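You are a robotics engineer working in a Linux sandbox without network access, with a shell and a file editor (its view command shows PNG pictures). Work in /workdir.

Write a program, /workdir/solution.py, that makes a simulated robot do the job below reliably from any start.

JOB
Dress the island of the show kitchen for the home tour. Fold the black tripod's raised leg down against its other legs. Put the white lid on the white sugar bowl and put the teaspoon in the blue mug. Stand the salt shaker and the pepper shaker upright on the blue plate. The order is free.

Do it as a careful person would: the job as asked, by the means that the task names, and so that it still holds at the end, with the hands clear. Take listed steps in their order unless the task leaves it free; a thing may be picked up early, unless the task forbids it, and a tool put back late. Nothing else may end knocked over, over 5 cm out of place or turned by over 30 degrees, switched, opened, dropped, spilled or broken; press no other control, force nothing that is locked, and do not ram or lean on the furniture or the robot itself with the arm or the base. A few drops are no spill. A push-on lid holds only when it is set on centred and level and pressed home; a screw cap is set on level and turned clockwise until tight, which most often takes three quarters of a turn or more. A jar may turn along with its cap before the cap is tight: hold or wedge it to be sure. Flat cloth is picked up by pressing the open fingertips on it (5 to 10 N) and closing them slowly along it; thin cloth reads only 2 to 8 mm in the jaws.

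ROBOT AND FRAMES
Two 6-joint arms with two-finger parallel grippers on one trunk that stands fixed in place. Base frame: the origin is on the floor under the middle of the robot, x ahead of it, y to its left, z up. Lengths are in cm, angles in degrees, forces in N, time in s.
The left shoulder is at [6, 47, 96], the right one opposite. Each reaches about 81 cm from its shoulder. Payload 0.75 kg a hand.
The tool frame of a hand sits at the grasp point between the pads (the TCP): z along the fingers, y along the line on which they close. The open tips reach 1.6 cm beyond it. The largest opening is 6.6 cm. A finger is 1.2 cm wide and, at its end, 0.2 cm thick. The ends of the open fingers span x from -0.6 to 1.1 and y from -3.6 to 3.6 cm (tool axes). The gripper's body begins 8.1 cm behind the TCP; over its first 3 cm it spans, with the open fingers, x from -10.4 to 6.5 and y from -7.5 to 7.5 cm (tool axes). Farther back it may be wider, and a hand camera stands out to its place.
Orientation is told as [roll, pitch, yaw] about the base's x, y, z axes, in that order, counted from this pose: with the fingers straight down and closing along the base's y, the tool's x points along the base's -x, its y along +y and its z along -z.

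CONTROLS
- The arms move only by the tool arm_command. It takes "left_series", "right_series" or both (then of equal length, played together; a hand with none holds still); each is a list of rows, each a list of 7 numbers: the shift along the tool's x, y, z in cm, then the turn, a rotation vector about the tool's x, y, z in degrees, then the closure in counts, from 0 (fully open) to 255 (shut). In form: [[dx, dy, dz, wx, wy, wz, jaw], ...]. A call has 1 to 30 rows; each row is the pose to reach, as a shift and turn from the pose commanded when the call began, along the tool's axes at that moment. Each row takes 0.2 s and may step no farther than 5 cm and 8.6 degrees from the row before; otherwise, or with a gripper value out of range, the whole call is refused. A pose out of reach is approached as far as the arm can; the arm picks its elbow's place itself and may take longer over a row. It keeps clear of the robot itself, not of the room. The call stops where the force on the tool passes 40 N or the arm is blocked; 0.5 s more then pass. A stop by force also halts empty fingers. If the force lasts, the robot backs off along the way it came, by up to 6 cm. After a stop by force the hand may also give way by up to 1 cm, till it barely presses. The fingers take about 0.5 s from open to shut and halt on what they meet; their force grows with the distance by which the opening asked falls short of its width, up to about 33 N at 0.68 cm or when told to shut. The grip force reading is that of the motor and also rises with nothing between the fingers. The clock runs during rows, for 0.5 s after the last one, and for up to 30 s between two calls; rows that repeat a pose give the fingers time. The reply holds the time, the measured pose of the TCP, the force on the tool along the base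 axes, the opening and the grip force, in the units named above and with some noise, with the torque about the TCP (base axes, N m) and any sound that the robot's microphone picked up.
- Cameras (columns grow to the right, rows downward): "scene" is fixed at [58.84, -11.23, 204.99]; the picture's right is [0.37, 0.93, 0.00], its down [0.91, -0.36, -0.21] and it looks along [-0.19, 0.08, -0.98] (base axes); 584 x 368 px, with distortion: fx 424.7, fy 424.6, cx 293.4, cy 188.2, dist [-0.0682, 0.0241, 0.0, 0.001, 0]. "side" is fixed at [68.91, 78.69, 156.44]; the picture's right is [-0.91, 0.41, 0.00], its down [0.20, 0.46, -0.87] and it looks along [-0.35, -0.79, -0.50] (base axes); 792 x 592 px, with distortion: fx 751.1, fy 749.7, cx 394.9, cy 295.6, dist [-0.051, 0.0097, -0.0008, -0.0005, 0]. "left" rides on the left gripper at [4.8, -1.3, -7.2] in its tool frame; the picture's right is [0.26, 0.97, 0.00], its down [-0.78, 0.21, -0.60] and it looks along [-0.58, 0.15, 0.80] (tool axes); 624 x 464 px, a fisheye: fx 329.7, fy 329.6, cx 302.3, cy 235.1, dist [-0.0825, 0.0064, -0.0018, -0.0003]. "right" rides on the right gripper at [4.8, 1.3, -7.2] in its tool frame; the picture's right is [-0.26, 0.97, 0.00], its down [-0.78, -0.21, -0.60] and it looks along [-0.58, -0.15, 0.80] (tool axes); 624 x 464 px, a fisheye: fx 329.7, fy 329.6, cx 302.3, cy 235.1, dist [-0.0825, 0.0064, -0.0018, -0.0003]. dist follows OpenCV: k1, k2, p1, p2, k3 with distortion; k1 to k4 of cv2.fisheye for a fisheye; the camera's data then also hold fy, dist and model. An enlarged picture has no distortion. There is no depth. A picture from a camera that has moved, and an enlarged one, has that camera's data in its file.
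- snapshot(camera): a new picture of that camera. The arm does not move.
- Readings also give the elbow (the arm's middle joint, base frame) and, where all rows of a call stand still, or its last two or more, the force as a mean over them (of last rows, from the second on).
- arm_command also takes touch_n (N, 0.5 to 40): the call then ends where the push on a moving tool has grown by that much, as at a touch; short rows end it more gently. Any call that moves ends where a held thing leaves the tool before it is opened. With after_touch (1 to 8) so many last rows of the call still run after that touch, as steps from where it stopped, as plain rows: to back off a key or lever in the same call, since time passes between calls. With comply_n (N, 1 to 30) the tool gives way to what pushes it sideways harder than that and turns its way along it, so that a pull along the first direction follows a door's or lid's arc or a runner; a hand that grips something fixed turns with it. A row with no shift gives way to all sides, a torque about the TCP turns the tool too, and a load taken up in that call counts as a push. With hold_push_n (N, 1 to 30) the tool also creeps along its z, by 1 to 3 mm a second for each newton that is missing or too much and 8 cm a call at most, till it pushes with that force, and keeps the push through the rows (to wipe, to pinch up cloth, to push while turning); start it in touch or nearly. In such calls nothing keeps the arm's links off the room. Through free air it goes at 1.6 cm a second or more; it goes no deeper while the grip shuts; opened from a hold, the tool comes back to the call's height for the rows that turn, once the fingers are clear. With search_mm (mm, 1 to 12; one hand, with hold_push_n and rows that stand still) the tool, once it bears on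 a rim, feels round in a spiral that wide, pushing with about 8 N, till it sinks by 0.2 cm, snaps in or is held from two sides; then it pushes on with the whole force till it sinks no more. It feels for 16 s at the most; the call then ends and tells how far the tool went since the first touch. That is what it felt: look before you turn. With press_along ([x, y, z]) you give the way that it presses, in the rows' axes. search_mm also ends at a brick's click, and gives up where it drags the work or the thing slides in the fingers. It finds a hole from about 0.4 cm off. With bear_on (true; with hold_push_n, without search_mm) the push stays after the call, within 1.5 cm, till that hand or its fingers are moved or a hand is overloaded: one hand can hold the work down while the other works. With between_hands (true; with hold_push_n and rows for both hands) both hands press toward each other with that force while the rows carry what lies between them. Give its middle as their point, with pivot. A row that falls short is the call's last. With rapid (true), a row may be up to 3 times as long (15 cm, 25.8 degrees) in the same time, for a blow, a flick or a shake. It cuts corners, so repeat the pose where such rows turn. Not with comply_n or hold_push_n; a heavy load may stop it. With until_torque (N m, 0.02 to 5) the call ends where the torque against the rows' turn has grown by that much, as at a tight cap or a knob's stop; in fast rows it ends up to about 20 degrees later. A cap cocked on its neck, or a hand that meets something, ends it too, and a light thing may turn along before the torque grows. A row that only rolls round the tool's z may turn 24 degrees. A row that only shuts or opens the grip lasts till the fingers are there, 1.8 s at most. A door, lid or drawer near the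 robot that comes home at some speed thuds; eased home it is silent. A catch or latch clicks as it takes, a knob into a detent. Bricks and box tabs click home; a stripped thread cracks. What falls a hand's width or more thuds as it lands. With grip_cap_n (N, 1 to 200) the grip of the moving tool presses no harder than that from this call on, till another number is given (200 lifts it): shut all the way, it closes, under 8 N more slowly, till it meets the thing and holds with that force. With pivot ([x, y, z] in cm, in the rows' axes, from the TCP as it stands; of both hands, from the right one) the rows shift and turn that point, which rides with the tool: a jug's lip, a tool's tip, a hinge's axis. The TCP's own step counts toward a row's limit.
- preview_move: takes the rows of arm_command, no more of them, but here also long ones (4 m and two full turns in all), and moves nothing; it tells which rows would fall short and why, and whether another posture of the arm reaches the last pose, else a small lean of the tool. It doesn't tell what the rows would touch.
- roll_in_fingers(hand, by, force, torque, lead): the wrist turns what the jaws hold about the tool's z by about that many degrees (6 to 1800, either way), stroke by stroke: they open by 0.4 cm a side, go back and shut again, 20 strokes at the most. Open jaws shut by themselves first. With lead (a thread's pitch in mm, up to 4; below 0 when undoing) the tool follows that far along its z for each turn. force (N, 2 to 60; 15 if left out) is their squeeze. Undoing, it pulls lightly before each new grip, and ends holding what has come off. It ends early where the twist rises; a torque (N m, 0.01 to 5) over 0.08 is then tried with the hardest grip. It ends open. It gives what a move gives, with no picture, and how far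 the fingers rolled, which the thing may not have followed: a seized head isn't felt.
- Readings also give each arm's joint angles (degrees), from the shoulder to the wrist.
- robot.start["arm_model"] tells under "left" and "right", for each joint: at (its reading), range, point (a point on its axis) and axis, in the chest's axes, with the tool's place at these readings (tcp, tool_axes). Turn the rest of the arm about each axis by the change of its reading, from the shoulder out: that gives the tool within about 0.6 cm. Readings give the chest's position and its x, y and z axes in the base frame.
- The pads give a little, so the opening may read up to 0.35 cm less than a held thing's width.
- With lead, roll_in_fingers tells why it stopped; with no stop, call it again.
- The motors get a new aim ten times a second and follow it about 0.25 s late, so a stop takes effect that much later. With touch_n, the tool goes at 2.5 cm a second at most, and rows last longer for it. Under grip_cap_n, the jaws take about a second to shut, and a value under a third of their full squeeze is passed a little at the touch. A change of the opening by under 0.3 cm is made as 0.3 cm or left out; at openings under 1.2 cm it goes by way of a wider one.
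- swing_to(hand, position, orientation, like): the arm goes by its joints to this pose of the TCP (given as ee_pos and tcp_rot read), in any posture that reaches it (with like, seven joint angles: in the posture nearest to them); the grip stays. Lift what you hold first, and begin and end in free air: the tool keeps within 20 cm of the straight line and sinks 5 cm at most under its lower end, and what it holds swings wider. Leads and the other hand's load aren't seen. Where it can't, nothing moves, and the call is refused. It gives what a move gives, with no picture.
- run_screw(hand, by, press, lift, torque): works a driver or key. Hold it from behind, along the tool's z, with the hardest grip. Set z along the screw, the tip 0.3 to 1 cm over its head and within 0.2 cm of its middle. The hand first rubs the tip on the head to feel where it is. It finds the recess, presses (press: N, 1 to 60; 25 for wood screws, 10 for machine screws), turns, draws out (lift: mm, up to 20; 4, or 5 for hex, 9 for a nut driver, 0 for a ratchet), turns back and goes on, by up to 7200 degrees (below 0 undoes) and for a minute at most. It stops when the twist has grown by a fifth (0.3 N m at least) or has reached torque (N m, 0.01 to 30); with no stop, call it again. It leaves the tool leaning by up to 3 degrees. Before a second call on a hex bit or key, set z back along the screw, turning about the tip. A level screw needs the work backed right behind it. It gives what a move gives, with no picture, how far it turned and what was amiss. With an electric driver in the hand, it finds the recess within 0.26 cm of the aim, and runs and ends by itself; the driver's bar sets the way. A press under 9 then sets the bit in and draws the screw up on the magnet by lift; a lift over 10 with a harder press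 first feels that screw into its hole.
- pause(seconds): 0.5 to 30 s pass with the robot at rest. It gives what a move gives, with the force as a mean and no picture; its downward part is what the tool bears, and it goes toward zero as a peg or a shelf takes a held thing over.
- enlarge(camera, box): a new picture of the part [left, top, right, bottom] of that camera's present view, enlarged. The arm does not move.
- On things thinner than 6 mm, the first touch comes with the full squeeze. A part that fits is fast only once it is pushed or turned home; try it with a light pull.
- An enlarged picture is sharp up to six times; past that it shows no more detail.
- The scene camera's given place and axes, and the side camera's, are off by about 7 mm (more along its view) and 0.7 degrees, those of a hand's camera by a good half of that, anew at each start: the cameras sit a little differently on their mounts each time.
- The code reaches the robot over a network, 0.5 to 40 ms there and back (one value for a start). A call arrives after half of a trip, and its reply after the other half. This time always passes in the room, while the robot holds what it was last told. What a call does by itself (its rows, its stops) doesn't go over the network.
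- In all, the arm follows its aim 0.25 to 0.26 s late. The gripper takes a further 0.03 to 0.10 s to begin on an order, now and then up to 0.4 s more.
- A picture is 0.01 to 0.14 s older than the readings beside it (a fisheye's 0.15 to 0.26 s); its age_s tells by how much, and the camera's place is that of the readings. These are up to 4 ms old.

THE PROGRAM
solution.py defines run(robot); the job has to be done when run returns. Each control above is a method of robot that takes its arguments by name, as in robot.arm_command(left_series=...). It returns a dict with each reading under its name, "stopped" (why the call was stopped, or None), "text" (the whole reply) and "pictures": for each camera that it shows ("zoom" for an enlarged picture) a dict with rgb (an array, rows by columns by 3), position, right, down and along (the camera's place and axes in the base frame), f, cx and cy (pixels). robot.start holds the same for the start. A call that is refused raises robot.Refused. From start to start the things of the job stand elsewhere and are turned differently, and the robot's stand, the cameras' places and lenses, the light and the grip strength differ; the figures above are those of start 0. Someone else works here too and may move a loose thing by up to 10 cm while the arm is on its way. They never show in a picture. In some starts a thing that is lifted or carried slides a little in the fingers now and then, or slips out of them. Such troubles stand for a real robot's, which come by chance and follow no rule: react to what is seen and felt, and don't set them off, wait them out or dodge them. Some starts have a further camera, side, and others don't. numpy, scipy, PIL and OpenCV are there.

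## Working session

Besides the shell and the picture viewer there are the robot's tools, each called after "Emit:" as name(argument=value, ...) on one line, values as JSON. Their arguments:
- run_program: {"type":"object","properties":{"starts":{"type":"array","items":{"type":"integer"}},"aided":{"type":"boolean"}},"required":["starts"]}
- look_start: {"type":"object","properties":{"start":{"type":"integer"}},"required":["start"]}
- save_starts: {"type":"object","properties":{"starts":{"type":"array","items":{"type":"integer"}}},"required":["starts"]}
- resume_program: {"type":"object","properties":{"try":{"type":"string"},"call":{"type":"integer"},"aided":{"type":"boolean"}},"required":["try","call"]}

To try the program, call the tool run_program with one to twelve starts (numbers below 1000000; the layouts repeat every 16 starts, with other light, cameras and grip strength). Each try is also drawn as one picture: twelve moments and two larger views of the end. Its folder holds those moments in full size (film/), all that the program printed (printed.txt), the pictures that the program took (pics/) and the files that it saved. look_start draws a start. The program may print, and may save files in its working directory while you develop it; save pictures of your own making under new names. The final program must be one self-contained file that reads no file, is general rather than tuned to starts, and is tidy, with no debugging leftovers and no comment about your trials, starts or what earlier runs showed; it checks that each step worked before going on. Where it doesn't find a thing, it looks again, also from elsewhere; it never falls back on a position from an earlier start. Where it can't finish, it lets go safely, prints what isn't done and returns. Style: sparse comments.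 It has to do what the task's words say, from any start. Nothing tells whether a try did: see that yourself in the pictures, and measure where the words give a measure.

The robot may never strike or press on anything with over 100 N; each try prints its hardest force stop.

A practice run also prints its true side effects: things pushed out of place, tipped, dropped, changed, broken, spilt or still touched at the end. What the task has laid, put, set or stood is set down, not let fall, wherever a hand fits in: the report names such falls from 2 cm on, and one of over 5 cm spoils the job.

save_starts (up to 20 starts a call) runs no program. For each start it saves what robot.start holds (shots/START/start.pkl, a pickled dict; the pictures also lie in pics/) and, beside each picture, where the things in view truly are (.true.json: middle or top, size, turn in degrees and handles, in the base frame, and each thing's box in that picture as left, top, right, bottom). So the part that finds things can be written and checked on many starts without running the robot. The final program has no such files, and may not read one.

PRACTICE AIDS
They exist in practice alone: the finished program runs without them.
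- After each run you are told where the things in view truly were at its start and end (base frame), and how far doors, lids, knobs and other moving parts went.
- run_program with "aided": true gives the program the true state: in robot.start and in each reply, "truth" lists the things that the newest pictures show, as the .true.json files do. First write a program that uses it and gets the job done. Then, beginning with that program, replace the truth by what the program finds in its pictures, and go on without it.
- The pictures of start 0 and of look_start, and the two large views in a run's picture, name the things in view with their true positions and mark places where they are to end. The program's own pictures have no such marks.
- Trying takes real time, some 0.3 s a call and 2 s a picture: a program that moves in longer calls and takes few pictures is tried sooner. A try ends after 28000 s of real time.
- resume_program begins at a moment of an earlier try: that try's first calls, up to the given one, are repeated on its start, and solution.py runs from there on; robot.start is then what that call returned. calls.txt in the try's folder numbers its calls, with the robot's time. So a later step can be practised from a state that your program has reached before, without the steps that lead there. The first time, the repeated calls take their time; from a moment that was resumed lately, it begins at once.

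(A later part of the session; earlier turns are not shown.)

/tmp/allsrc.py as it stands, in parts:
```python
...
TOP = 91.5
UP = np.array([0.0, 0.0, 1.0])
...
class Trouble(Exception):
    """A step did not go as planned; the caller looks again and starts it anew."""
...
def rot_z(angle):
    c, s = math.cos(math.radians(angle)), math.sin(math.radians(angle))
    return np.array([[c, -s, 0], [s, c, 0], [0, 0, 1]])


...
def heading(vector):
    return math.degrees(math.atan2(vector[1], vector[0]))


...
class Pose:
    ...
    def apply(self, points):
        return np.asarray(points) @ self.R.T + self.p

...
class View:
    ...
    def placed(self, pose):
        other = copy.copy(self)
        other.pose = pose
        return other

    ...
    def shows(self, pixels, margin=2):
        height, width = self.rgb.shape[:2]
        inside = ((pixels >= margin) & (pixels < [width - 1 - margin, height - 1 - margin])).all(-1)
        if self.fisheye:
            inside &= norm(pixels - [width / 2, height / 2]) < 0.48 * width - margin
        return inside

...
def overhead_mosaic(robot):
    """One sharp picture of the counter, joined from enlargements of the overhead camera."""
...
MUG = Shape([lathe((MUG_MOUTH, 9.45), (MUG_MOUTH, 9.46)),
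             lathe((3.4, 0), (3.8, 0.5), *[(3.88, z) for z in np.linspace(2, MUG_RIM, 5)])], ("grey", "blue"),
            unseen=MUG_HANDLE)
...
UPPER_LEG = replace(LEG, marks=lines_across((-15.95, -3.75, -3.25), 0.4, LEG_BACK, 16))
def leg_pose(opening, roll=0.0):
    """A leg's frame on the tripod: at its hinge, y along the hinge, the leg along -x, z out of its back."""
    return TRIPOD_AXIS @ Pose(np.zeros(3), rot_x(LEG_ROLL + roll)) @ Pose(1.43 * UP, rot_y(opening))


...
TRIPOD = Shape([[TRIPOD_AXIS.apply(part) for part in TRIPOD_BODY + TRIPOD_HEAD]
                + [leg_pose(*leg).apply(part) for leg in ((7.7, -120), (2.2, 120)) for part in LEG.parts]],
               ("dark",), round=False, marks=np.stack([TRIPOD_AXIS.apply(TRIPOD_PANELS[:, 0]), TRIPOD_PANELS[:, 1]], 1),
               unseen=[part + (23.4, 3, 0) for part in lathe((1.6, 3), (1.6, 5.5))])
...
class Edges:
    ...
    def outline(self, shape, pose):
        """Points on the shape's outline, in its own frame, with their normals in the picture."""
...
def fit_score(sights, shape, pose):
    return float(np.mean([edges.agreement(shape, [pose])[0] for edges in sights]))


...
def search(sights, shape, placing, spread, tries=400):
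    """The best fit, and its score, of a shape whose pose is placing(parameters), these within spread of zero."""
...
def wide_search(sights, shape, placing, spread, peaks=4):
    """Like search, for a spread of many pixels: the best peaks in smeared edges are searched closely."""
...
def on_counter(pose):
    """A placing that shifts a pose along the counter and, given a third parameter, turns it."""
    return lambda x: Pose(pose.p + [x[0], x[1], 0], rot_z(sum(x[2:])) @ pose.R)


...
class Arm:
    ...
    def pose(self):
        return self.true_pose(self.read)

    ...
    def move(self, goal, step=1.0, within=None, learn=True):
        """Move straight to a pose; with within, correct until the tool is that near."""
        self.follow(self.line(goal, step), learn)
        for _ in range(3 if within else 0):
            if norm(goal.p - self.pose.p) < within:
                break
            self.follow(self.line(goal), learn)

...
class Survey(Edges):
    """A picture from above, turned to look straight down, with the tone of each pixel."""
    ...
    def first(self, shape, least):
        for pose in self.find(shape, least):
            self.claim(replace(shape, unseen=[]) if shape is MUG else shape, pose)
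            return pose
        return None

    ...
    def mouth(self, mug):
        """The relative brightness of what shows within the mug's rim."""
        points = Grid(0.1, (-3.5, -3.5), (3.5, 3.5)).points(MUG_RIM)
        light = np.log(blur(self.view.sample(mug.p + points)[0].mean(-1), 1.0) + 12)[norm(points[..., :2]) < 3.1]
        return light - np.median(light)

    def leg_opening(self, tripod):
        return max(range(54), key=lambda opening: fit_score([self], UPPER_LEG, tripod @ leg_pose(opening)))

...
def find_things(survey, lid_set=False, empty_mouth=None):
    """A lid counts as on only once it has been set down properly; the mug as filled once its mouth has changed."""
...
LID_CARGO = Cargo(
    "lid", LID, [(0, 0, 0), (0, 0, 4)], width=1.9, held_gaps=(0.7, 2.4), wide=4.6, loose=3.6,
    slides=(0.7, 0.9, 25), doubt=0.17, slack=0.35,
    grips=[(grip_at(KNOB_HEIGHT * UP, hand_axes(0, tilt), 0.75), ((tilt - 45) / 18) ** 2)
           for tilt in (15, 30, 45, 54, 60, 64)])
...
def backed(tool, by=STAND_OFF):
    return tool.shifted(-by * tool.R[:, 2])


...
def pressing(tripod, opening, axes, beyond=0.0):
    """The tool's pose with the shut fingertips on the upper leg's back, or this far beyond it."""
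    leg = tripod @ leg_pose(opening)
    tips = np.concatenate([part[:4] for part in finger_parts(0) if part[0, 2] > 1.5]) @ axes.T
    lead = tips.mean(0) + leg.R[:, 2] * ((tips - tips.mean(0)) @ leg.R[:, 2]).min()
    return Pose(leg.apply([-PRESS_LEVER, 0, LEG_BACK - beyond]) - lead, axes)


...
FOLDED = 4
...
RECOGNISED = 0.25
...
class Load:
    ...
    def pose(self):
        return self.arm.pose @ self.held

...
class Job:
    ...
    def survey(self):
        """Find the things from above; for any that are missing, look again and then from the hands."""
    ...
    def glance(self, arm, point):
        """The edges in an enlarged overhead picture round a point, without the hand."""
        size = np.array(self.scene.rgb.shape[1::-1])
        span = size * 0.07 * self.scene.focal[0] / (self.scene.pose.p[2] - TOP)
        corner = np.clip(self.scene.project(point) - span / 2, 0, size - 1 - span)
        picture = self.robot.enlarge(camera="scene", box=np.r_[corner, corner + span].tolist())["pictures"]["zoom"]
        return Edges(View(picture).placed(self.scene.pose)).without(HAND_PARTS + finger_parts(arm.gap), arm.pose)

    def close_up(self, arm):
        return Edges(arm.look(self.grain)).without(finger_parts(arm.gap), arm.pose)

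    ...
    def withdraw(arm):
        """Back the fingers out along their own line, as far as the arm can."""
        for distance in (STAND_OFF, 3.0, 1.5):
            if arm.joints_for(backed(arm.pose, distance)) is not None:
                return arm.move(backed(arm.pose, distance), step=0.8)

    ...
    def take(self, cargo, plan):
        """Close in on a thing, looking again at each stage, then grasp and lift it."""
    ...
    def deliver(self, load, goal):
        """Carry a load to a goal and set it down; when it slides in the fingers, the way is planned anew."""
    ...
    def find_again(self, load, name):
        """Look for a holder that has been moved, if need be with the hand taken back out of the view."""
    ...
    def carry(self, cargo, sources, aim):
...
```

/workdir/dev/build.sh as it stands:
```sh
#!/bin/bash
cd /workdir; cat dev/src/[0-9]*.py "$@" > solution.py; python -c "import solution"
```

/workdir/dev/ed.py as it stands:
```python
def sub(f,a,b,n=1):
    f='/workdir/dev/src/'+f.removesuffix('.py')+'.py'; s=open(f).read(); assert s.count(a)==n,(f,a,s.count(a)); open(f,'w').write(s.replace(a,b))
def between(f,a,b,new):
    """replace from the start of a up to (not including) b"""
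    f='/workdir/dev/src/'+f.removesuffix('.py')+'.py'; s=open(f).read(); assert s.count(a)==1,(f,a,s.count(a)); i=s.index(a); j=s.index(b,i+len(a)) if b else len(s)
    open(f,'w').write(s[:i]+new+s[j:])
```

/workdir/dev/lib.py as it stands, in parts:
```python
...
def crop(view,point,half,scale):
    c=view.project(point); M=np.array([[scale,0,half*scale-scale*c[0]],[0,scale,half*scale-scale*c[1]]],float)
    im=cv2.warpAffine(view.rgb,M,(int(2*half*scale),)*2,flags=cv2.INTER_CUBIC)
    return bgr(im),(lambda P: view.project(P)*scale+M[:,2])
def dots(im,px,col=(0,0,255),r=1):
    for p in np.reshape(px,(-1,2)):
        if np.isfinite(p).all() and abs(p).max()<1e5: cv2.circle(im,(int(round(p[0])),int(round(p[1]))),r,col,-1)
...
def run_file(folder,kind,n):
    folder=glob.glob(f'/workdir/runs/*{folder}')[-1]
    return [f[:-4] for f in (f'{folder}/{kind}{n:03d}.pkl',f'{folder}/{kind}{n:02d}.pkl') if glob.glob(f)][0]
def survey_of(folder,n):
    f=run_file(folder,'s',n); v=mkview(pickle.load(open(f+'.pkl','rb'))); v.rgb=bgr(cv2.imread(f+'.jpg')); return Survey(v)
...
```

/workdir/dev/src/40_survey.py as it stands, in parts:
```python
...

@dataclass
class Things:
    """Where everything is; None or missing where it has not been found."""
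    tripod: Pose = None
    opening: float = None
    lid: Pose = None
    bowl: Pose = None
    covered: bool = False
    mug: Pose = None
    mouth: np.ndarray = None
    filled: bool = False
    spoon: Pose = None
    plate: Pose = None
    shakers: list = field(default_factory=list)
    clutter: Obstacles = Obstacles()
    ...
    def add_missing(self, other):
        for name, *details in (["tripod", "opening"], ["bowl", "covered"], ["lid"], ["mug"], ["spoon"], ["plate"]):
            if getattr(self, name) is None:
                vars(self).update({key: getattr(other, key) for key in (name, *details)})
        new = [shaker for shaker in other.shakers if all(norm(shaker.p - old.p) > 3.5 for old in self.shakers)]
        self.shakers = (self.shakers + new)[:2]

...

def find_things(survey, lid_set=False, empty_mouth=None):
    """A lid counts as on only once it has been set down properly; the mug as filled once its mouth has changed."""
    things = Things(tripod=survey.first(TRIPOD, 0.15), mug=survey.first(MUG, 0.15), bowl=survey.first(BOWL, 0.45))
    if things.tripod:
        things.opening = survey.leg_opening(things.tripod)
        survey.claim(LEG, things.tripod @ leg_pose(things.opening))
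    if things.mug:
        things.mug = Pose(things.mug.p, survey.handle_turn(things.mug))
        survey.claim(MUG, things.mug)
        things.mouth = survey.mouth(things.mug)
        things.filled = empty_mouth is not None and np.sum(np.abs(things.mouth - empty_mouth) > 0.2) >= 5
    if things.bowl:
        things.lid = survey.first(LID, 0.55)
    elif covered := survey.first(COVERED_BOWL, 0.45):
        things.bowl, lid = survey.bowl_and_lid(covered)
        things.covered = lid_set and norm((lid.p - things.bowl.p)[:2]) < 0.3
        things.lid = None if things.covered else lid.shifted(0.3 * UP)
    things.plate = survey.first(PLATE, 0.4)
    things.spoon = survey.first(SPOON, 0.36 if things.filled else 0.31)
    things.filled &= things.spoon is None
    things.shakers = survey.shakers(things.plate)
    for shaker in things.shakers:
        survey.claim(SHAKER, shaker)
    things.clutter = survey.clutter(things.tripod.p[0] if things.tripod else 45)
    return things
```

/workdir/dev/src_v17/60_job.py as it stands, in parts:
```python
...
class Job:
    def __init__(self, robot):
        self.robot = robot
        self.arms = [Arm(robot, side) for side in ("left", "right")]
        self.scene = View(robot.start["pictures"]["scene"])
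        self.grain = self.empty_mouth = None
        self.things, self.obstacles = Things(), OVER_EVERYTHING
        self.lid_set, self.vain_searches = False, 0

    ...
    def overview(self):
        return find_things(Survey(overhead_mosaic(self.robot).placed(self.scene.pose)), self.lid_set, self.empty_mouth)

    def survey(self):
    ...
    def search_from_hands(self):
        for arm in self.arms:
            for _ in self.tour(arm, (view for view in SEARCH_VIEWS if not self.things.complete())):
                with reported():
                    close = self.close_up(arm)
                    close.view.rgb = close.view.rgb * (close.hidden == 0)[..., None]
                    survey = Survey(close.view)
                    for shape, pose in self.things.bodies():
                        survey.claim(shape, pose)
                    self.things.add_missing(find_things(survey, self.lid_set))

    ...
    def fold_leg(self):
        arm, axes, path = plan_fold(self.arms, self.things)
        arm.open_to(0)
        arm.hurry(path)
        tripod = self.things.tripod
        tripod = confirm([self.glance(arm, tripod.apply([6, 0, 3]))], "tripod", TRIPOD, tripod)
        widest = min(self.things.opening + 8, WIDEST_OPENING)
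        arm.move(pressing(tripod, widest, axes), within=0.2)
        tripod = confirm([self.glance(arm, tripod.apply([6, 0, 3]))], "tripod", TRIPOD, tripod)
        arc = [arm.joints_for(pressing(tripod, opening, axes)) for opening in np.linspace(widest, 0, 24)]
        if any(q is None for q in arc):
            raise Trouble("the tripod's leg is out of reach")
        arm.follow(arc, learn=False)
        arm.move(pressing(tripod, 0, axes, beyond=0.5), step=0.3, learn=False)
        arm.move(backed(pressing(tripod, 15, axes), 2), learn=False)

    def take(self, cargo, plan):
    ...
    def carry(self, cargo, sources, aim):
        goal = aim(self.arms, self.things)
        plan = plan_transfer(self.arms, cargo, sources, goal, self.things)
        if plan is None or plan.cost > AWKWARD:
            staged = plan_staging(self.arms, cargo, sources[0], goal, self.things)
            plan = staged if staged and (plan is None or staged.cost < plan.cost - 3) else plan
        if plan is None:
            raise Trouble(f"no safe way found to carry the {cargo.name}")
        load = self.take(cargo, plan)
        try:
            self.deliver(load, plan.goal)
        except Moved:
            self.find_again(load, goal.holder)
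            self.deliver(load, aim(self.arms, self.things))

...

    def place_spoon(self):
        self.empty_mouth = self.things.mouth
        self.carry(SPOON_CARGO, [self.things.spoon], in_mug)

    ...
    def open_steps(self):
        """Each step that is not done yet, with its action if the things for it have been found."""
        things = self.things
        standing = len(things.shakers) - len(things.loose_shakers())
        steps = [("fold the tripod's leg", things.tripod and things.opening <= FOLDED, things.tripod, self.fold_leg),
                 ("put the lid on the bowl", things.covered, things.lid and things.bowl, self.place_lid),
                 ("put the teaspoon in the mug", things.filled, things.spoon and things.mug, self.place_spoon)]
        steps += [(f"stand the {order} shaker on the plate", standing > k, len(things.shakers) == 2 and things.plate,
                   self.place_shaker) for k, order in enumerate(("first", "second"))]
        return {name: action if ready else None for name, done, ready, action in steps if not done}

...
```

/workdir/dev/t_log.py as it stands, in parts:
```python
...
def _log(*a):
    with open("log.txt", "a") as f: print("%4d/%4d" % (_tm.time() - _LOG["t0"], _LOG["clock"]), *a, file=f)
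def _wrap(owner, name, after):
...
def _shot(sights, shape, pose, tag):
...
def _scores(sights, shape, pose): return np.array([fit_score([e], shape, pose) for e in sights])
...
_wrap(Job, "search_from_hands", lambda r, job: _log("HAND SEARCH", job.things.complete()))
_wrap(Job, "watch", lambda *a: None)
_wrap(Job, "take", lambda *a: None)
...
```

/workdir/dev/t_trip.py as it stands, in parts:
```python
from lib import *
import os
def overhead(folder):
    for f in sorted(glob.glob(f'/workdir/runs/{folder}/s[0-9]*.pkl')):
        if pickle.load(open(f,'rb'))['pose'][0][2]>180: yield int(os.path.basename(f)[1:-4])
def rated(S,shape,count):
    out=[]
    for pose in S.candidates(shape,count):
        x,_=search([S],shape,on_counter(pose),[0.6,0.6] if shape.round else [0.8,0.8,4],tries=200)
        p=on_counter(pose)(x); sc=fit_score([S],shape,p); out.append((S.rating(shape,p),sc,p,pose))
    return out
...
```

```bash
cd /workdir/dev; cat > t_a.py <<'E'
from t_trip import *
ims=[]
for folder,n,c in (('018_start51',7,(39.98,9.61)),('018_start51',13,(39.99,9.62)),('018_start51',1,(40,9.86)),('018_start46',4,(40.1,-.1))):
    S=survey_of(folder,n); p0=Pose(np.array([*c,TOP]),rot_z(6)); x,_=search([S],TRIPOD,on_counter(p0),[.5,.5,3]); t=on_counter(p0)(x)
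    print(folder,n,S.view.pose.p,t.p,heading(t.R[:,0]),np.array([fit_score([S],UPPER_LEG,t@leg_pose(o)) for o in list(range(0,16))+[40,44,48]]))
    o=S.leg_opening(t); L=t@leg_pose(0 if o<20 else o)
    im,pr=crop(S.view,t.apply([-8,0,4]),115,3); im=(255*(im/255)**.55).astype(np.uint8); im2=im.copy(); dots(im2,pr(L.apply(S.outline(UPPER_LEG,L)[0][::2]))); ims+= [im[:,245:445],im2[:,245:445]]
cv2.imwrite('/tmp/a.png',np.hstack(ims))
ims=[]
for folder,n in (('018_start52',23),('018_start52',42)):
    S=survey_of(folder,n); m=S.first(MUG,.15); im,pr=crop(S.view,m.p+9*UP,80,3.5); ims.append((255*(im/255)**.7).astype(np.uint8)); print(m.p,S.view.pose.p)
    M=S.mouth(m); 
    if n==42: print(np.sort(np.abs(M-M0))[-12:])
    M0=M
ims.append(cv2.resize(cv2.imread(run_file('018_start52','v',40)+'.jpg'),(753,560)))
cv2.imwrite('/tmp/b.png',np.hstack(ims))
E
python t_a.py
```

```text
018_start51 7 [ 43.25  12.25 204.39] [39.99  9.64 91.5 ] 6.176400000000001 [0.49 0.53 0.53 0.58 0.62 0.63 0.61 0.62 0.63 0.62 0.61 0.61 0.59 0.56 0.55 0.52 0.29 0.19 0.25]
018_start51 13 [ 43.25  12.25 204.39] [40.    9.65 91.5 ] 6.176400000000001 [0.55 0.55 0.55 0.6  0.63 0.64 0.62 0.6  0.61 0.62 0.62 0.62 0.61 0.58 0.54 0.49 0.26 0.18 0.27]
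018_start51 1 [ 43.25  12.25 204.39] [40.07  9.84 91.5 ] 6.136080000000001 [0.09 0.08 0.06 0.05 0.04 0.04 0.03 0.05 0.06 0.06 0.05 0.06 0.04 0.03 0.02 0.02 0.38 0.62 0.5 ]
018_start46 4 [ 54.34  11.5  200.88] [40.54  0.01 91.5 ] 6.7905990803997 [0.69 0.73 0.71 0.7  0.66 0.67 0.68 0.67 0.6  0.56 0.55 0.52 0.51 0.47 0.44 0.41 0.16 0.2  0.11]
[ 55.13 -38.22  91.5 ] [ 74.38  17.13 200.46]
[ 55.17 -38.11  91.5 ] [ 74.38  17.13 200.46]
[0.41 0.41 0.45 0.47 0.49 0.5  0.51 0.56 0.57 0.58 0.6  0.81]
```

View /tmp/a.png

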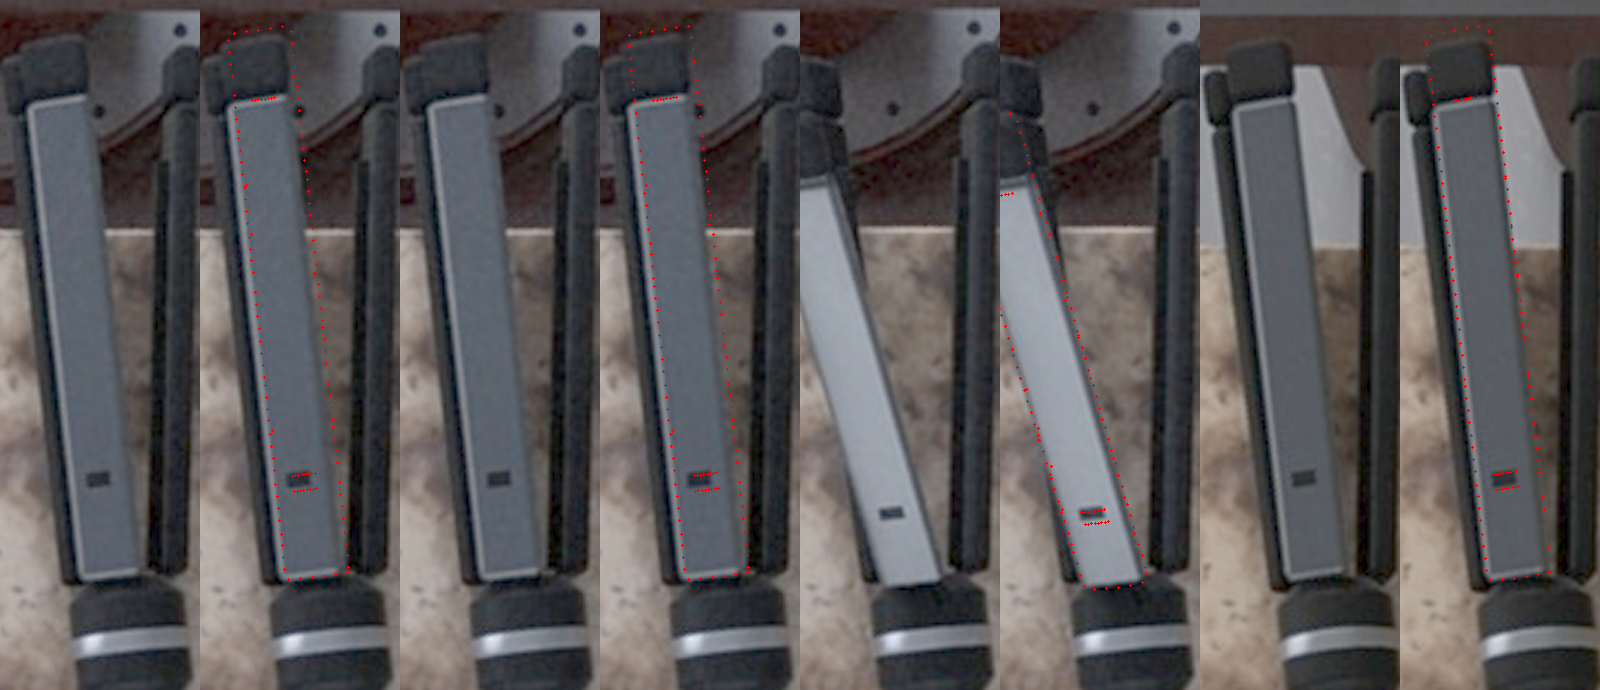

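View /tmp/b.png

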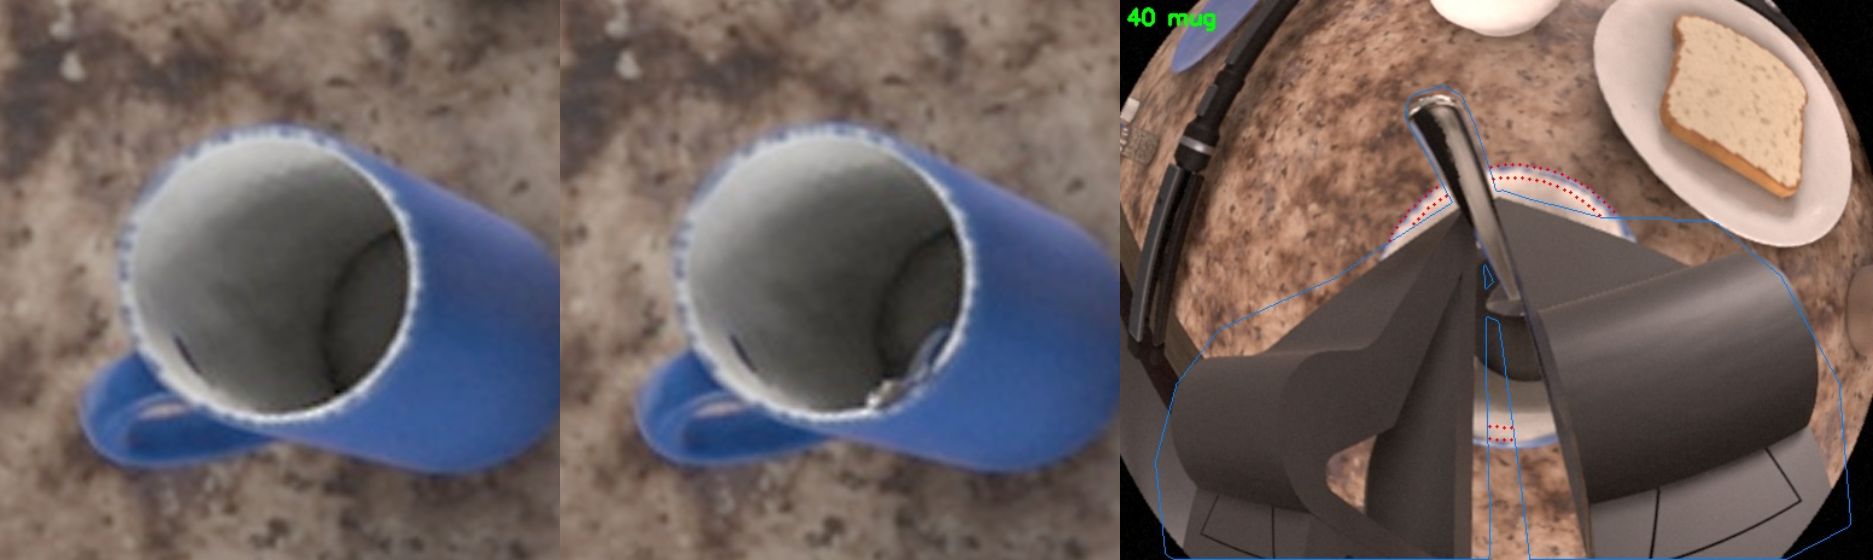

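```bash
cd /workdir/dev; python - <<'E'
import sys; sys.path.insert(0,'/workdir/dev')
from ed import *
f='40_survey'
sub(f,'''def find_things(survey, lid_set=False, empty_mouth=None):
    """A lid counts as on only once it has been set down properly; the mug as filled once its mouth has changed."""
''','''def find_things(survey, witnessed, empty_mouth=None):
    """What a survey shows. It is too coarse to prove a step by itself; witnessed names those seen done close up."""
''')
sub(f,'''        things.opening = survey.leg_opening(things.tripod)
''','''        things.opening = survey.leg_opening(things.tripod)
        things.folded = "leg" in witnessed and things.opening < 15
''')
sub(f,'''        things.filled = empty_mouth is not None and np.sum(np.abs(things.mouth - empty_mouth) > 0.2) >= 5
''','''        changed = empty_mouth is not None and np.sum(np.abs(things.mouth - empty_mouth) > 0.2) >= 5
        things.filled = changed or "teaspoon" in witnessed
''')
sub(f,'things.covered = lid_set and','things.covered = "lid" in witnessed and')
sub(f,'''    opening: float = None
''','''    opening: float = None
    folded: bool = False
''')
sub(f,'''        for name, *details in (["tripod", "opening"], ["bowl", "covered"], ["lid"], ["mug"], ["spoon"], ["plate"]):
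            if getattr(self, name) is None:
                vars(self).update({key: getattr(other, key) for key in (name, *details)})
''','''        for keys in "tripod opening folded", "bowl covered", "lid", "mug filled", "spoon", "plate":
            if getattr(self, keys.split()[0]) is None:
                vars(self).update({key: getattr(other, key) for key in keys.split()})
''')
f='60_job'
sub(f,'self.lid_set, self.vain_searches = False, 0','self.witnessed, self.vain_searches = set(), 0')
sub(f,'''        return find_things(Survey(overhead_mosaic(self.robot).placed(self.scene.pose)), self.lid_set, self.empty_mouth)
''','''        survey = Survey(overhead_mosaic(self.robot).placed(self.scene.pose))
        return find_things(survey, self.witnessed, self.empty_mouth)
''')
sub(f,'find_things(survey, self.lid_set))','find_things(survey, self.witnessed))')
sub(f,'''        arm.move(backed(pressing(tripod, 15, axes), 2), learn=False)
''','''        arm.move(pressing(tripod, 15, axes), learn=False)
        self.withdraw(arm)
        if opening_of([self.close_up(arm), self.glance(arm, tripod.apply([-8, 0, 4]))], tripod) > FOLDED:
            raise Trouble("the leg is not all the way down")
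        self.witnessed.add("leg")
''')
sub(f,'''@dataclass
class Load:''','''def opening_of(sights, tripod):
    """How far a nearly folded leg stands open; the tripod may have shifted and rolled a little."""
    def placing(x):
        return on_counter(tripod)(x[:2]) @ leg_pose(6 + x[2], x[3])

    x, score = wide_search(sights, UPPER_LEG, placing, [0.4, 0.5, 9, 6])
    return 6 + x[2] if score > RECOGNISED else np.inf


@dataclass
class Load:''')
between(f,'''        load = self.take(cargo, plan)
        try:''','''    def place_spoon''','''        self.witnessed.discard(cargo.name)
        load = self.take(cargo, plan)
        try:
            self.deliver(load, plan.goal)
        except Moved:
            self.find_again(load, goal.holder)
            self.deliver(load, aim(self.arms, self.things))
        if plan.goal is goal:
            self.witnessed.add(cargo.name)

    def place_lid(self):
        self.carry(LID_CARGO, [self.things.lid], on_bowl)

''')
sub(f,'''things.tripod and things.opening <= FOLDED, things.tripod''','''things.folded, things.tripod''')
s=open('t_log.py').read()
s=s.replace('''_wrap(Job, "watch"''','''def _open(r, sights, tripod):
    placing = lambda x: on_counter(tripod)(x[:2]) @ leg_pose(6 + x[2], x[3])
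    x, score = wide_search(sights, UPPER_LEG, placing, [0.4, 0.5, 9, 6])
    _log("  OPENING %.1f" % r, x, _shot(sights, UPPER_LEG, placing(x), "leg"), _scores(sights, UPPER_LEG, placing(x)), "tripod", tripod.p, "%.2f" % heading(tripod.R[:, 0]))
_wrap(None, "opening_of", _open)
_wrap(Job, "watch"''')
open('t_log.py','w').write(s)
open('t_fold.py','w').write('''
Job.open_steps = (lambda f: lambda job: {k: v for k, v in f(job).items() if "fold" in k})(Job.open_steps)
''')
E
./build.sh dev/t_log.py dev/t_fold.py
```

```text
(no output)
```

Emit:
run_program(starts=[3,0,2,12,7])

```text
start 3: the program ran to its end; ended at 272 s after 117 calls; force stops 0; side effects: none; picture: runs/019_start3/film.png
truly, at the start (base frame, cm): third tripod leg middle [33.1, 7.7, 102.1], turned to 45.0 degrees (shut 0.0, open 52.0); sugar bowl lid middle [44.3, -8.6, 93.3], turned 86.0 degrees; sugar bowl middle [58.4, -4.4, 94.7], turned 122.0 degrees; teaspoon middle [31.9, -11.2, 92.2], turned -89.0 degrees; mug blue top [45.8, -27.3, 92.2], turned 145.0 degrees; pepper shaker middle [45.7, 36.5, 95.9], turned 72.0 degrees; side plate top [63.0, 28.4, 92.1], turned -89.0 degrees; salt shaker middle [44.9, 45.6, 95.9], turned 50.0 degrees; first tripod leg middle [30.4, 11.5, 93.0], turned to 7.7 degrees (shut 0.0, open 52.0); second tripod leg middle [30.8, 7.2, 92.8], turned to 2.2 degrees (shut 0.0, open 52.0); mug middle [44.3, -26.3, 96.2], turned 145.0 degrees; dial middle [57.5, -40.0, 96.3], turned to 0.0 degrees (shut 0.0, open 355.0); phone tripod middle [49.1, 11.0, 94.8], turned 97.0 degrees; price card middle [57.5, -56.0, 96.2], turned -93.0 degrees; kitchen timer middle [57.5, -40.0, 93.2], turned -90.0 degrees; tripod extension middle [54.0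, 11.5, 95.1], slid to 0.0 (shut 0.0, open 15.0)
truly, at the end (base frame, cm): third tripod leg middle [30.5, 8.3, 95.2], turned to -0.0 degrees (shut 0.0, open 52.0); sugar bowl lid middle [44.3, -8.6, 93.3], turned 86.0 degrees; sugar bowl middle [58.4, -4.4, 94.7], turned 122.0 degrees; teaspoon middle [31.9, -11.2, 92.2], turned -89.0 degrees; mug blue top [45.8, -27.3, 92.2], turned 145.0 degrees; pepper shaker middle [45.7, 36.5, 95.9], turned 72.0 degrees; side plate top [63.0, 28.4, 92.1], turned -89.0 degrees; salt shaker middle [44.9, 45.6, 95.9], turned 50.0 degrees; price card middle [57.5, -56.0, 96.2], turned -93.0 degrees
truly, parts that move: third tripod leg turns from 0 (shut) to 52 (open) degrees: 45 at the start, -0 to 45 on the way, -0 at the end; first tripod leg turns from 0 (shut) to 52 (open) degrees: 7.7 at the start, 7.6 to 8.3 on the way, 7.6 at the end; second tripod leg turns from 0 (shut) to 52 (open) degrees: 2.2 at the start, 0.1 to 2.2 on the way, 0.1 at the end; dial turns from 0 (shut) to 355 (open) degrees: 0 at the start, 0 to 0 on the way, 0 at the end; tripod extension slides from 0 (shut) to 150 (open) mm: 0 at the start, 0 to 0.1 on the way, 0.1 at the end; toaster browning dial turns from 0 (shut) to 250 (open) degrees: 100 at the start, 100 to 100 on the way, 100 at the end; toaster cancel button slides from 0 (shut) to 2 (open) mm: -0 at the start, -0 to -0 on the way, -0 at the end; tripod thumb screw turns from 0 (shut) to 120 (open) degrees: 0 at the start, 0 to 0 on the way, 0 at the end
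The island is dressed.

start 0: the program ran to its end; ended at 278 s after 95 calls; force stops 0; side effects: none; picture: runs/019_start0/film.png
truly, at the start (base frame, cm): third tripod leg middle [38.1, -17.3, 102.1], turned to 45.0 degrees (shut 0.0, open 52.0); sugar bowl lid middle [36.6, -29.8, 93.3], turned 167.0 degrees; sugar bowl middle [54.8, -27.6, 94.7], turned 173.0 degrees; teaspoon middle [42.0, -42.8, 92.2], turned -65.0 degrees; mug blue top [53.1, -45.0, 92.2], turned -94.0 degrees; pepper shaker middle [38.8, 6.7, 95.9], turned -53.0 degrees; side plate top [65.4, 3.2, 92.1], turned 18.0 degrees; salt shaker middle [47.6, 23.3, 95.9], turned -103.0 degrees; second tripod leg middle [35.8, -17.8, 92.8], turned to 2.2 degrees (shut 0.0, open 52.0); first tripod leg middle [35.4, -13.5, 93.0], turned to 7.7 degrees (shut 0.0, open 52.0); phone tripod middle [54.1, -14.0, 94.8], turned 97.0 degrees; tripod extension middle [59.0, -13.5, 95.1], slid to 0.0 (shut 0.0, open 15.0); mug middle [53.0, -46.8, 96.2], turned -94.0 degrees
truly, at the end (base frame, cm): third tripod leg middle [35.5, -16.6, 95.3], turned to -0.0 degrees (shut 0.0, open 52.0); sugar bowl lid middle [36.6, -29.8, 93.3], turned 167.0 degrees; sugar bowl middle [54.8, -27.6, 94.7], turned 173.0 degrees; teaspoon middle [42.0, -42.8, 92.2], turned -65.0 degrees; mug blue top [53.1, -45.0, 92.2], turned -94.0 degrees; pepper shaker middle [38.8, 6.7, 95.9], turned -53.0 degrees; side plate top [65.4, 3.2, 92.1], turned 18.0 degrees; salt shaker middle [47.6, 23.3, 95.9], turned -103.0 degrees; mug middle [53.0, -46.8, 96.2], turned -94.0 degrees
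truly, parts that move: third tripod leg turns from 0 (shut) to 52 (open) degrees: 45 at the start, -0 to 45 on the way, -0 at the end; second tripod leg turns from 0 (shut) to 52 (open) degrees: 2.2 at the start, 1.3 to 2.2 on the way, 1.3 at the end; first tripod leg turns from 0 (shut) to 52 (open) degrees: 7.7 at the start, 7.6 to 7.7 on the way, 7.6 at the end; tripod extension slides from 0 (shut) to 150 (open) mm: 0 at the start, 0 to 0 on the way, 0 at the end; dial turns from 0 (shut) to 355 (open) degrees: 0 at the start, 0 to 0 on the way, 0 at the end; tripod thumb screw turns from 0 (shut) to 120 (open) degrees: 0 at the start, 0 to 0 on the way, 0 at the end; phone clamp jaw slides from 0 (shut) to 28 (open) mm: -0 at the start, -0 to -0 on the way, -0 at the end; tripod head turns from 0 (shut) to 85 (open) degrees: 85 at the start, 85 to 85 on the way, 85 at the end
The island is dressed.

start 2: the program ran to its end; ended at 265 s after 112 calls; force stops 0; side effects: none; picture: runs/019_start2/film.png
truly, at the start (base frame, cm): third tripod leg middle [43.1, -2.3, 102.1], turned to 45.0 degrees (shut 0.0, open 52.0); sugar bowl lid middle [56.6, -13.0, 93.3], turned -152.0 degrees; sugar bowl middle [71.5, -12.8, 94.7], turned -53.0 degrees; teaspoon middle [42.9, -12.2, 92.2], turned 44.0 degrees; pepper shaker middle [48.7, 17.5, 95.9], turned 35.0 degrees; side plate top [66.2, 27.5, 92.1], turned -161.0 degrees; salt shaker middle [48.2, 27.2, 95.9], turned 127.0 degrees; mug middle [49.0, -34.8, 96.2], turned 149.0 degrees; dial middle [67.5, -50.0, 96.3], turned to 0.0 degrees (shut 0.0, open 355.0); kitchen timer middle [67.5, -50.0, 93.2], turned -90.0 degrees
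truly, at the end (base frame, cm): third tripod leg middle [40.5, -1.6, 95.3], turned to -0.0 degrees (shut 0.0, open 52.0); sugar bowl lid middle [56.6, -13.0, 93.3], turned -152.0 degrees; sugar bowl middle [71.5, -12.8, 94.7], turned -53.0 degrees; teaspoon middle [42.9, -12.2, 92.2], turned 44.0 degrees; mug blue top [50.5, -35.7, 92.2], turned 149.0 degrees; pepper shaker middle [48.7, 17.5, 95.9], turned 35.0 degrees; side plate top [66.2, 27.5, 92.1], turned -161.0 degrees; salt shaker middle [48.2, 27.2, 95.9], turned 127.0 degrees
truly, parts that move: third tripod leg turns from 0 (shut) to 52 (open) degrees: 45 at the start, -0 to 45 on the way, -0 at the end; dial turns from 0 (shut) to 355 (open) degrees: 0 at the start, 0 to 0 on the way, 0 at the end; first tripod leg turns from 0 (shut) to 52 (open) degrees: 7.7 at the start, 7.7 to 7.7 on the way, 7.7 at the end; second tripod leg turns from 0 (shut) to 52 (open) degrees: 2.2 at the start, 1.3 to 2.2 on the way, 1.3 at the end; tripod extension slides from 0 (shut) to 150 (open) mm: 0 at the start, 0 to 0.1 on the way, 0.1 at the end; tripod thumb screw turns from 0 (shut) to 120 (open) degrees: 0 at the start, 0 to 0 on the way, 0 at the end; phone clamp jaw slides from 0 (shut) to 28 (open) mm: -0 at the start, -0 to -0 on the way, -0 at the end; tripod head turns from 0 (shut) to 85 (open) degrees: 85 at the start, 85 to 85 on the way, 85 at the end
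The island is dressed.

start 12: the program ran to its end; ended at 324 s after 129 calls; force stops 0; side effects: none; picture: runs/019_start12/film.png
truly, at the start (base frame, cm): third tripod leg middle [33.1, 17.7, 102.1], turned to 45.0 degrees (shut 0.0, open 52.0); sugar bowl lid middle [36.4, 8.8, 93.3], turned -47.0 degrees; sugar bowl middle [66.3, 8.1, 94.7], turned -58.0 degrees; teaspoon middle [32.8, -12.3, 92.2], turned 69.0 degrees; mug blue top [45.0, -8.7, 92.2], turned -102.0 degrees; pepper shaker middle [31.1, 35.1, 95.9], turned 104.0 degrees; side plate top [53.6, 49.5, 92.1], turned -48.0 degrees; salt shaker middle [34.3, 46.4, 95.9], turned -102.0 degrees; first tripod leg middle [30.4, 21.5, 93.0], turned to 7.7 degrees (shut 0.0, open 52.0); second tripod leg middle [30.8, 17.2, 92.8], turned to 2.2 degrees (shut 0.0, open 52.0); phone tripod middle [49.1, 21.0, 94.8], turned 97.0 degrees; price card middle [57.5, -46.0, 96.2], turned -93.0 degrees; tripod extension middle [54.0, 21.5, 95.1], slid to 0.0 (shut 0.0, open 15.0); dial middle [57.5, -30.0, 96.3], turned to 0.0 degrees (shut 0.0, open 355.0); kitchen timer middle [57.5, -30.0, 93.2], turned -90.0 degrees; lid middle [70.0, -53.0, 112.5], turned -90.0 degrees
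truly, at the end (base frame, cm): third tripod leg middle [30.5, 18.3, 95.2], turned to -0.0 degrees (shut 0.0, open 52.0); sugar bowl lid middle [36.4, 8.8, 93.3], turned -47.0 degrees; sugar bowl middle [66.3, 8.1, 94.7], turned -58.0 degrees; teaspoon middle [32.8, -12.3, 92.2], turned 69.0 degrees; mug blue top [45.0, -8.7, 92.2], turned -102.0 degrees; pepper shaker middle [31.1, 35.1, 95.9], turned 104.0 degrees; side plate top [53.6, 49.5, 92.1], turned -48.0 degrees; salt shaker middle [34.3, 46.4, 95.9], turned -102.0 degrees; mobile phone middle [38.0, -88.0, 91.9], turned -90.0 degrees; side plate middle [53.6, 49.5, 92.5], turned -48.0 degrees; price card middle [57.5, -46.0, 96.2], turned -93.0 degrees
truly, parts that move: third tripod leg turns from 0 (shut) to 52 (open) degrees: 45 at the start, -0 to 45 on the way, -0 at the end; first tripod leg turns from 0 (shut) to 52 (open) degrees: 7.7 at the start, 7.7 to 8.2 on the way, 7.9 at the end; second tripod leg turns from 0 (shut) to 52 (open) degrees: 2.2 at the start, 0.4 to 2.2 on the way, 0.4 at the end; tripod extension slides from 0 (shut) to 150 (open) mm: 0 at the start, 0 to 0.1 on the way, 0.1 at the end; dial turns from 0 (shut) to 355 (open) degrees: 0 at the start, 0 to 0 on the way, 0 at the end; toaster browning dial turns from 0 (shut) to 250 (open) degrees: 100 at the start, 100 to 100 on the way, 100 at the end; tripod thumb screw turns from 0 (shut) to 120 (open) degrees: 0 at the start, 0 to 0 on the way, 0 at the end; phone clamp jaw slides from 0 (shut) to 28 (open) mm: -0 at the start, -0 to -0 on the way, -0 at the end
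Trying to fold the tripod's leg: the leg is not all the way down
The island is dressed.

start 7: the program ran to its end; ended at 249 s after 86 calls; force stops 0; side effects: none; picture: runs/019_start7/film.png
truly, at the start (base frame, cm): third tripod leg middle [38.1, 2.7, 102.1], turned to 45.0 degrees (shut 0.0, open 52.0); sugar bowl lid middle [55.7, -9.6, 93.3], turned -1.0 degrees; sugar bowl middle [70.5, -9.9, 94.7], turned 163.0 degrees; teaspoon middle [37.9, -6.1, 92.2], turned -117.0 degrees; mug blue top [51.3, -25.6, 92.2], turned -116.0 degrees; pepper shaker middle [43.9, 23.8, 95.9], turned 72.0 degrees; side plate top [62.4, 30.2, 92.1], turned 8.0 degrees; salt shaker middle [36.2, 24.9, 95.9], turned -59.0 degrees; mug middle [50.5, -27.2, 96.2], turned -116.0 degrees; dial middle [62.5, -45.0, 96.3], turned to 0.0 degrees (shut 0.0, open 355.0); kitchen timer middle [62.5, -45.0, 93.2], turned -90.0 degrees; price card middle [62.5, -61.0, 96.2], turned -93.0 degrees; side plate middle [62.4, 30.2, 92.5], turned 8.0 degrees
truly, at the end (base frame, cm): third tripod leg middle [35.5, 3.3, 95.2], turned to -0.0 degrees (shut 0.0, open 52.0); sugar bowl lid middle [55.7, -9.6, 93.3], turned -1.0 degrees; sugar bowl middle [70.5, -9.9, 94.7], turned 163.0 degrees; teaspoon middle [37.9, -6.1, 92.2], turned -117.0 degrees; mug blue top [51.3, -25.6, 92.2], turned -116.0 degrees; pepper shaker middle [43.9, 23.8, 95.9], turned 72.0 degrees; side plate top [62.4, 30.2, 92.1], turned 8.0 degrees; salt shaker middle [36.2, 24.9, 95.9], turned -59.0 degrees
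truly, parts that move: third tripod leg turns from 0 (shut) to 52 (open) degrees: 45 at the start, -0 to 45 on the way, -0 at the end; dial turns from 0 (shut) to 355 (open) degrees: 0 at the start, 0 to 0 on the way, 0 at the end; first tripod leg turns from 0 (shut) to 52 (open) degrees: 7.7 at the start, 7.7 to 8.2 on the way, 7.9 at the end; tripod extension slides from 0 (shut) to 150 (open) mm: 0 at the start, 0 to 0.1 on the way, 0.1 at the end; second tripod leg turns from 0 (shut) to 52 (open) degrees: 2.2 at the start, 0.7 to 2.2 on the way, 0.7 at the end; tripod thumb screw turns from 0 (shut) to 120 (open) degrees: 0 at the start, 0 to 0 on the way, 0 at the end; phone clamp jaw slides from 0 (shut) to 28 (open) mm: -0 at the start, -0 to -0 on the way, -0 at the end; tripod head turns from 0 (shut) to 85 (open) degrees: 85 at the start, 85 to 85 on the way, 85 at the end
The island is dressed.
```

```bash
cd /workdir; ls runs | tail -20; grep OPENING runs/019_*/log.txt; wc -l dev/src/*
```

```text
017_start39
017_start40
017_start41
018_start42
018_start43
018_start44
018_start45
018_start46
018_start47
018_start48
018_start49
018_start50
018_start51
018_start52
018_start53
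019_start0
019_start12
019_start2
019_start3
019_start7
runs/019_start0/log.txt: 329/ 262   OPENING 0.2 [ 0.2  -0.05 -5.85  4.17] #4,5 [0.59 0.79] tripod [ 45.02 -14.87  91.5 ] 6.62
runs/019_start12/log.txt: 327/ 233   OPENING 6.7 [ 0.38 -0.42  0.66  5.1 ] #4,5 [0.68 0.78] tripod [39.77 20.4  91.5 ] 5.28
runs/019_start12/log.txt: 437/ 306   OPENING -2.6 [ 0.02 -0.4  -8.64 -6.  ] #9,10 [0.8  0.43] tripod [39.79 19.93 91.5 ] 6.40
runs/019_start2/log.txt: 334/ 243   OPENING -0.8 [-0.01 -0.19 -6.76  5.11] #4,5 [0.79 0.75] tripod [50.14  0.52 91.5 ] 7.16
runs/019_start3/log.txt: 318/ 247   OPENING -0.3 [ 0.18 -0.22 -6.32  6.93] #4,5 [0.78 0.8 ] tripod [40.   9.9 91.5] 6.24
runs/019_start7/log.txt: 298/ 232   OPENING 0.9 [-0.06 -0.35 -5.14 -1.9 ] #4,5 [0.77 0.74] tripod [44.71  4.55 91.5 ] 5.92
  313 dev/src/10_geometry.py
  246 dev/src/15_shapes.py
  280 dev/src/20_arm.py
  126 dev/src/30_route.py
  236 dev/src/40_survey.py
  287 dev/src/50_plan.py
  427 dev/src/60_job.py
 1915 total
```

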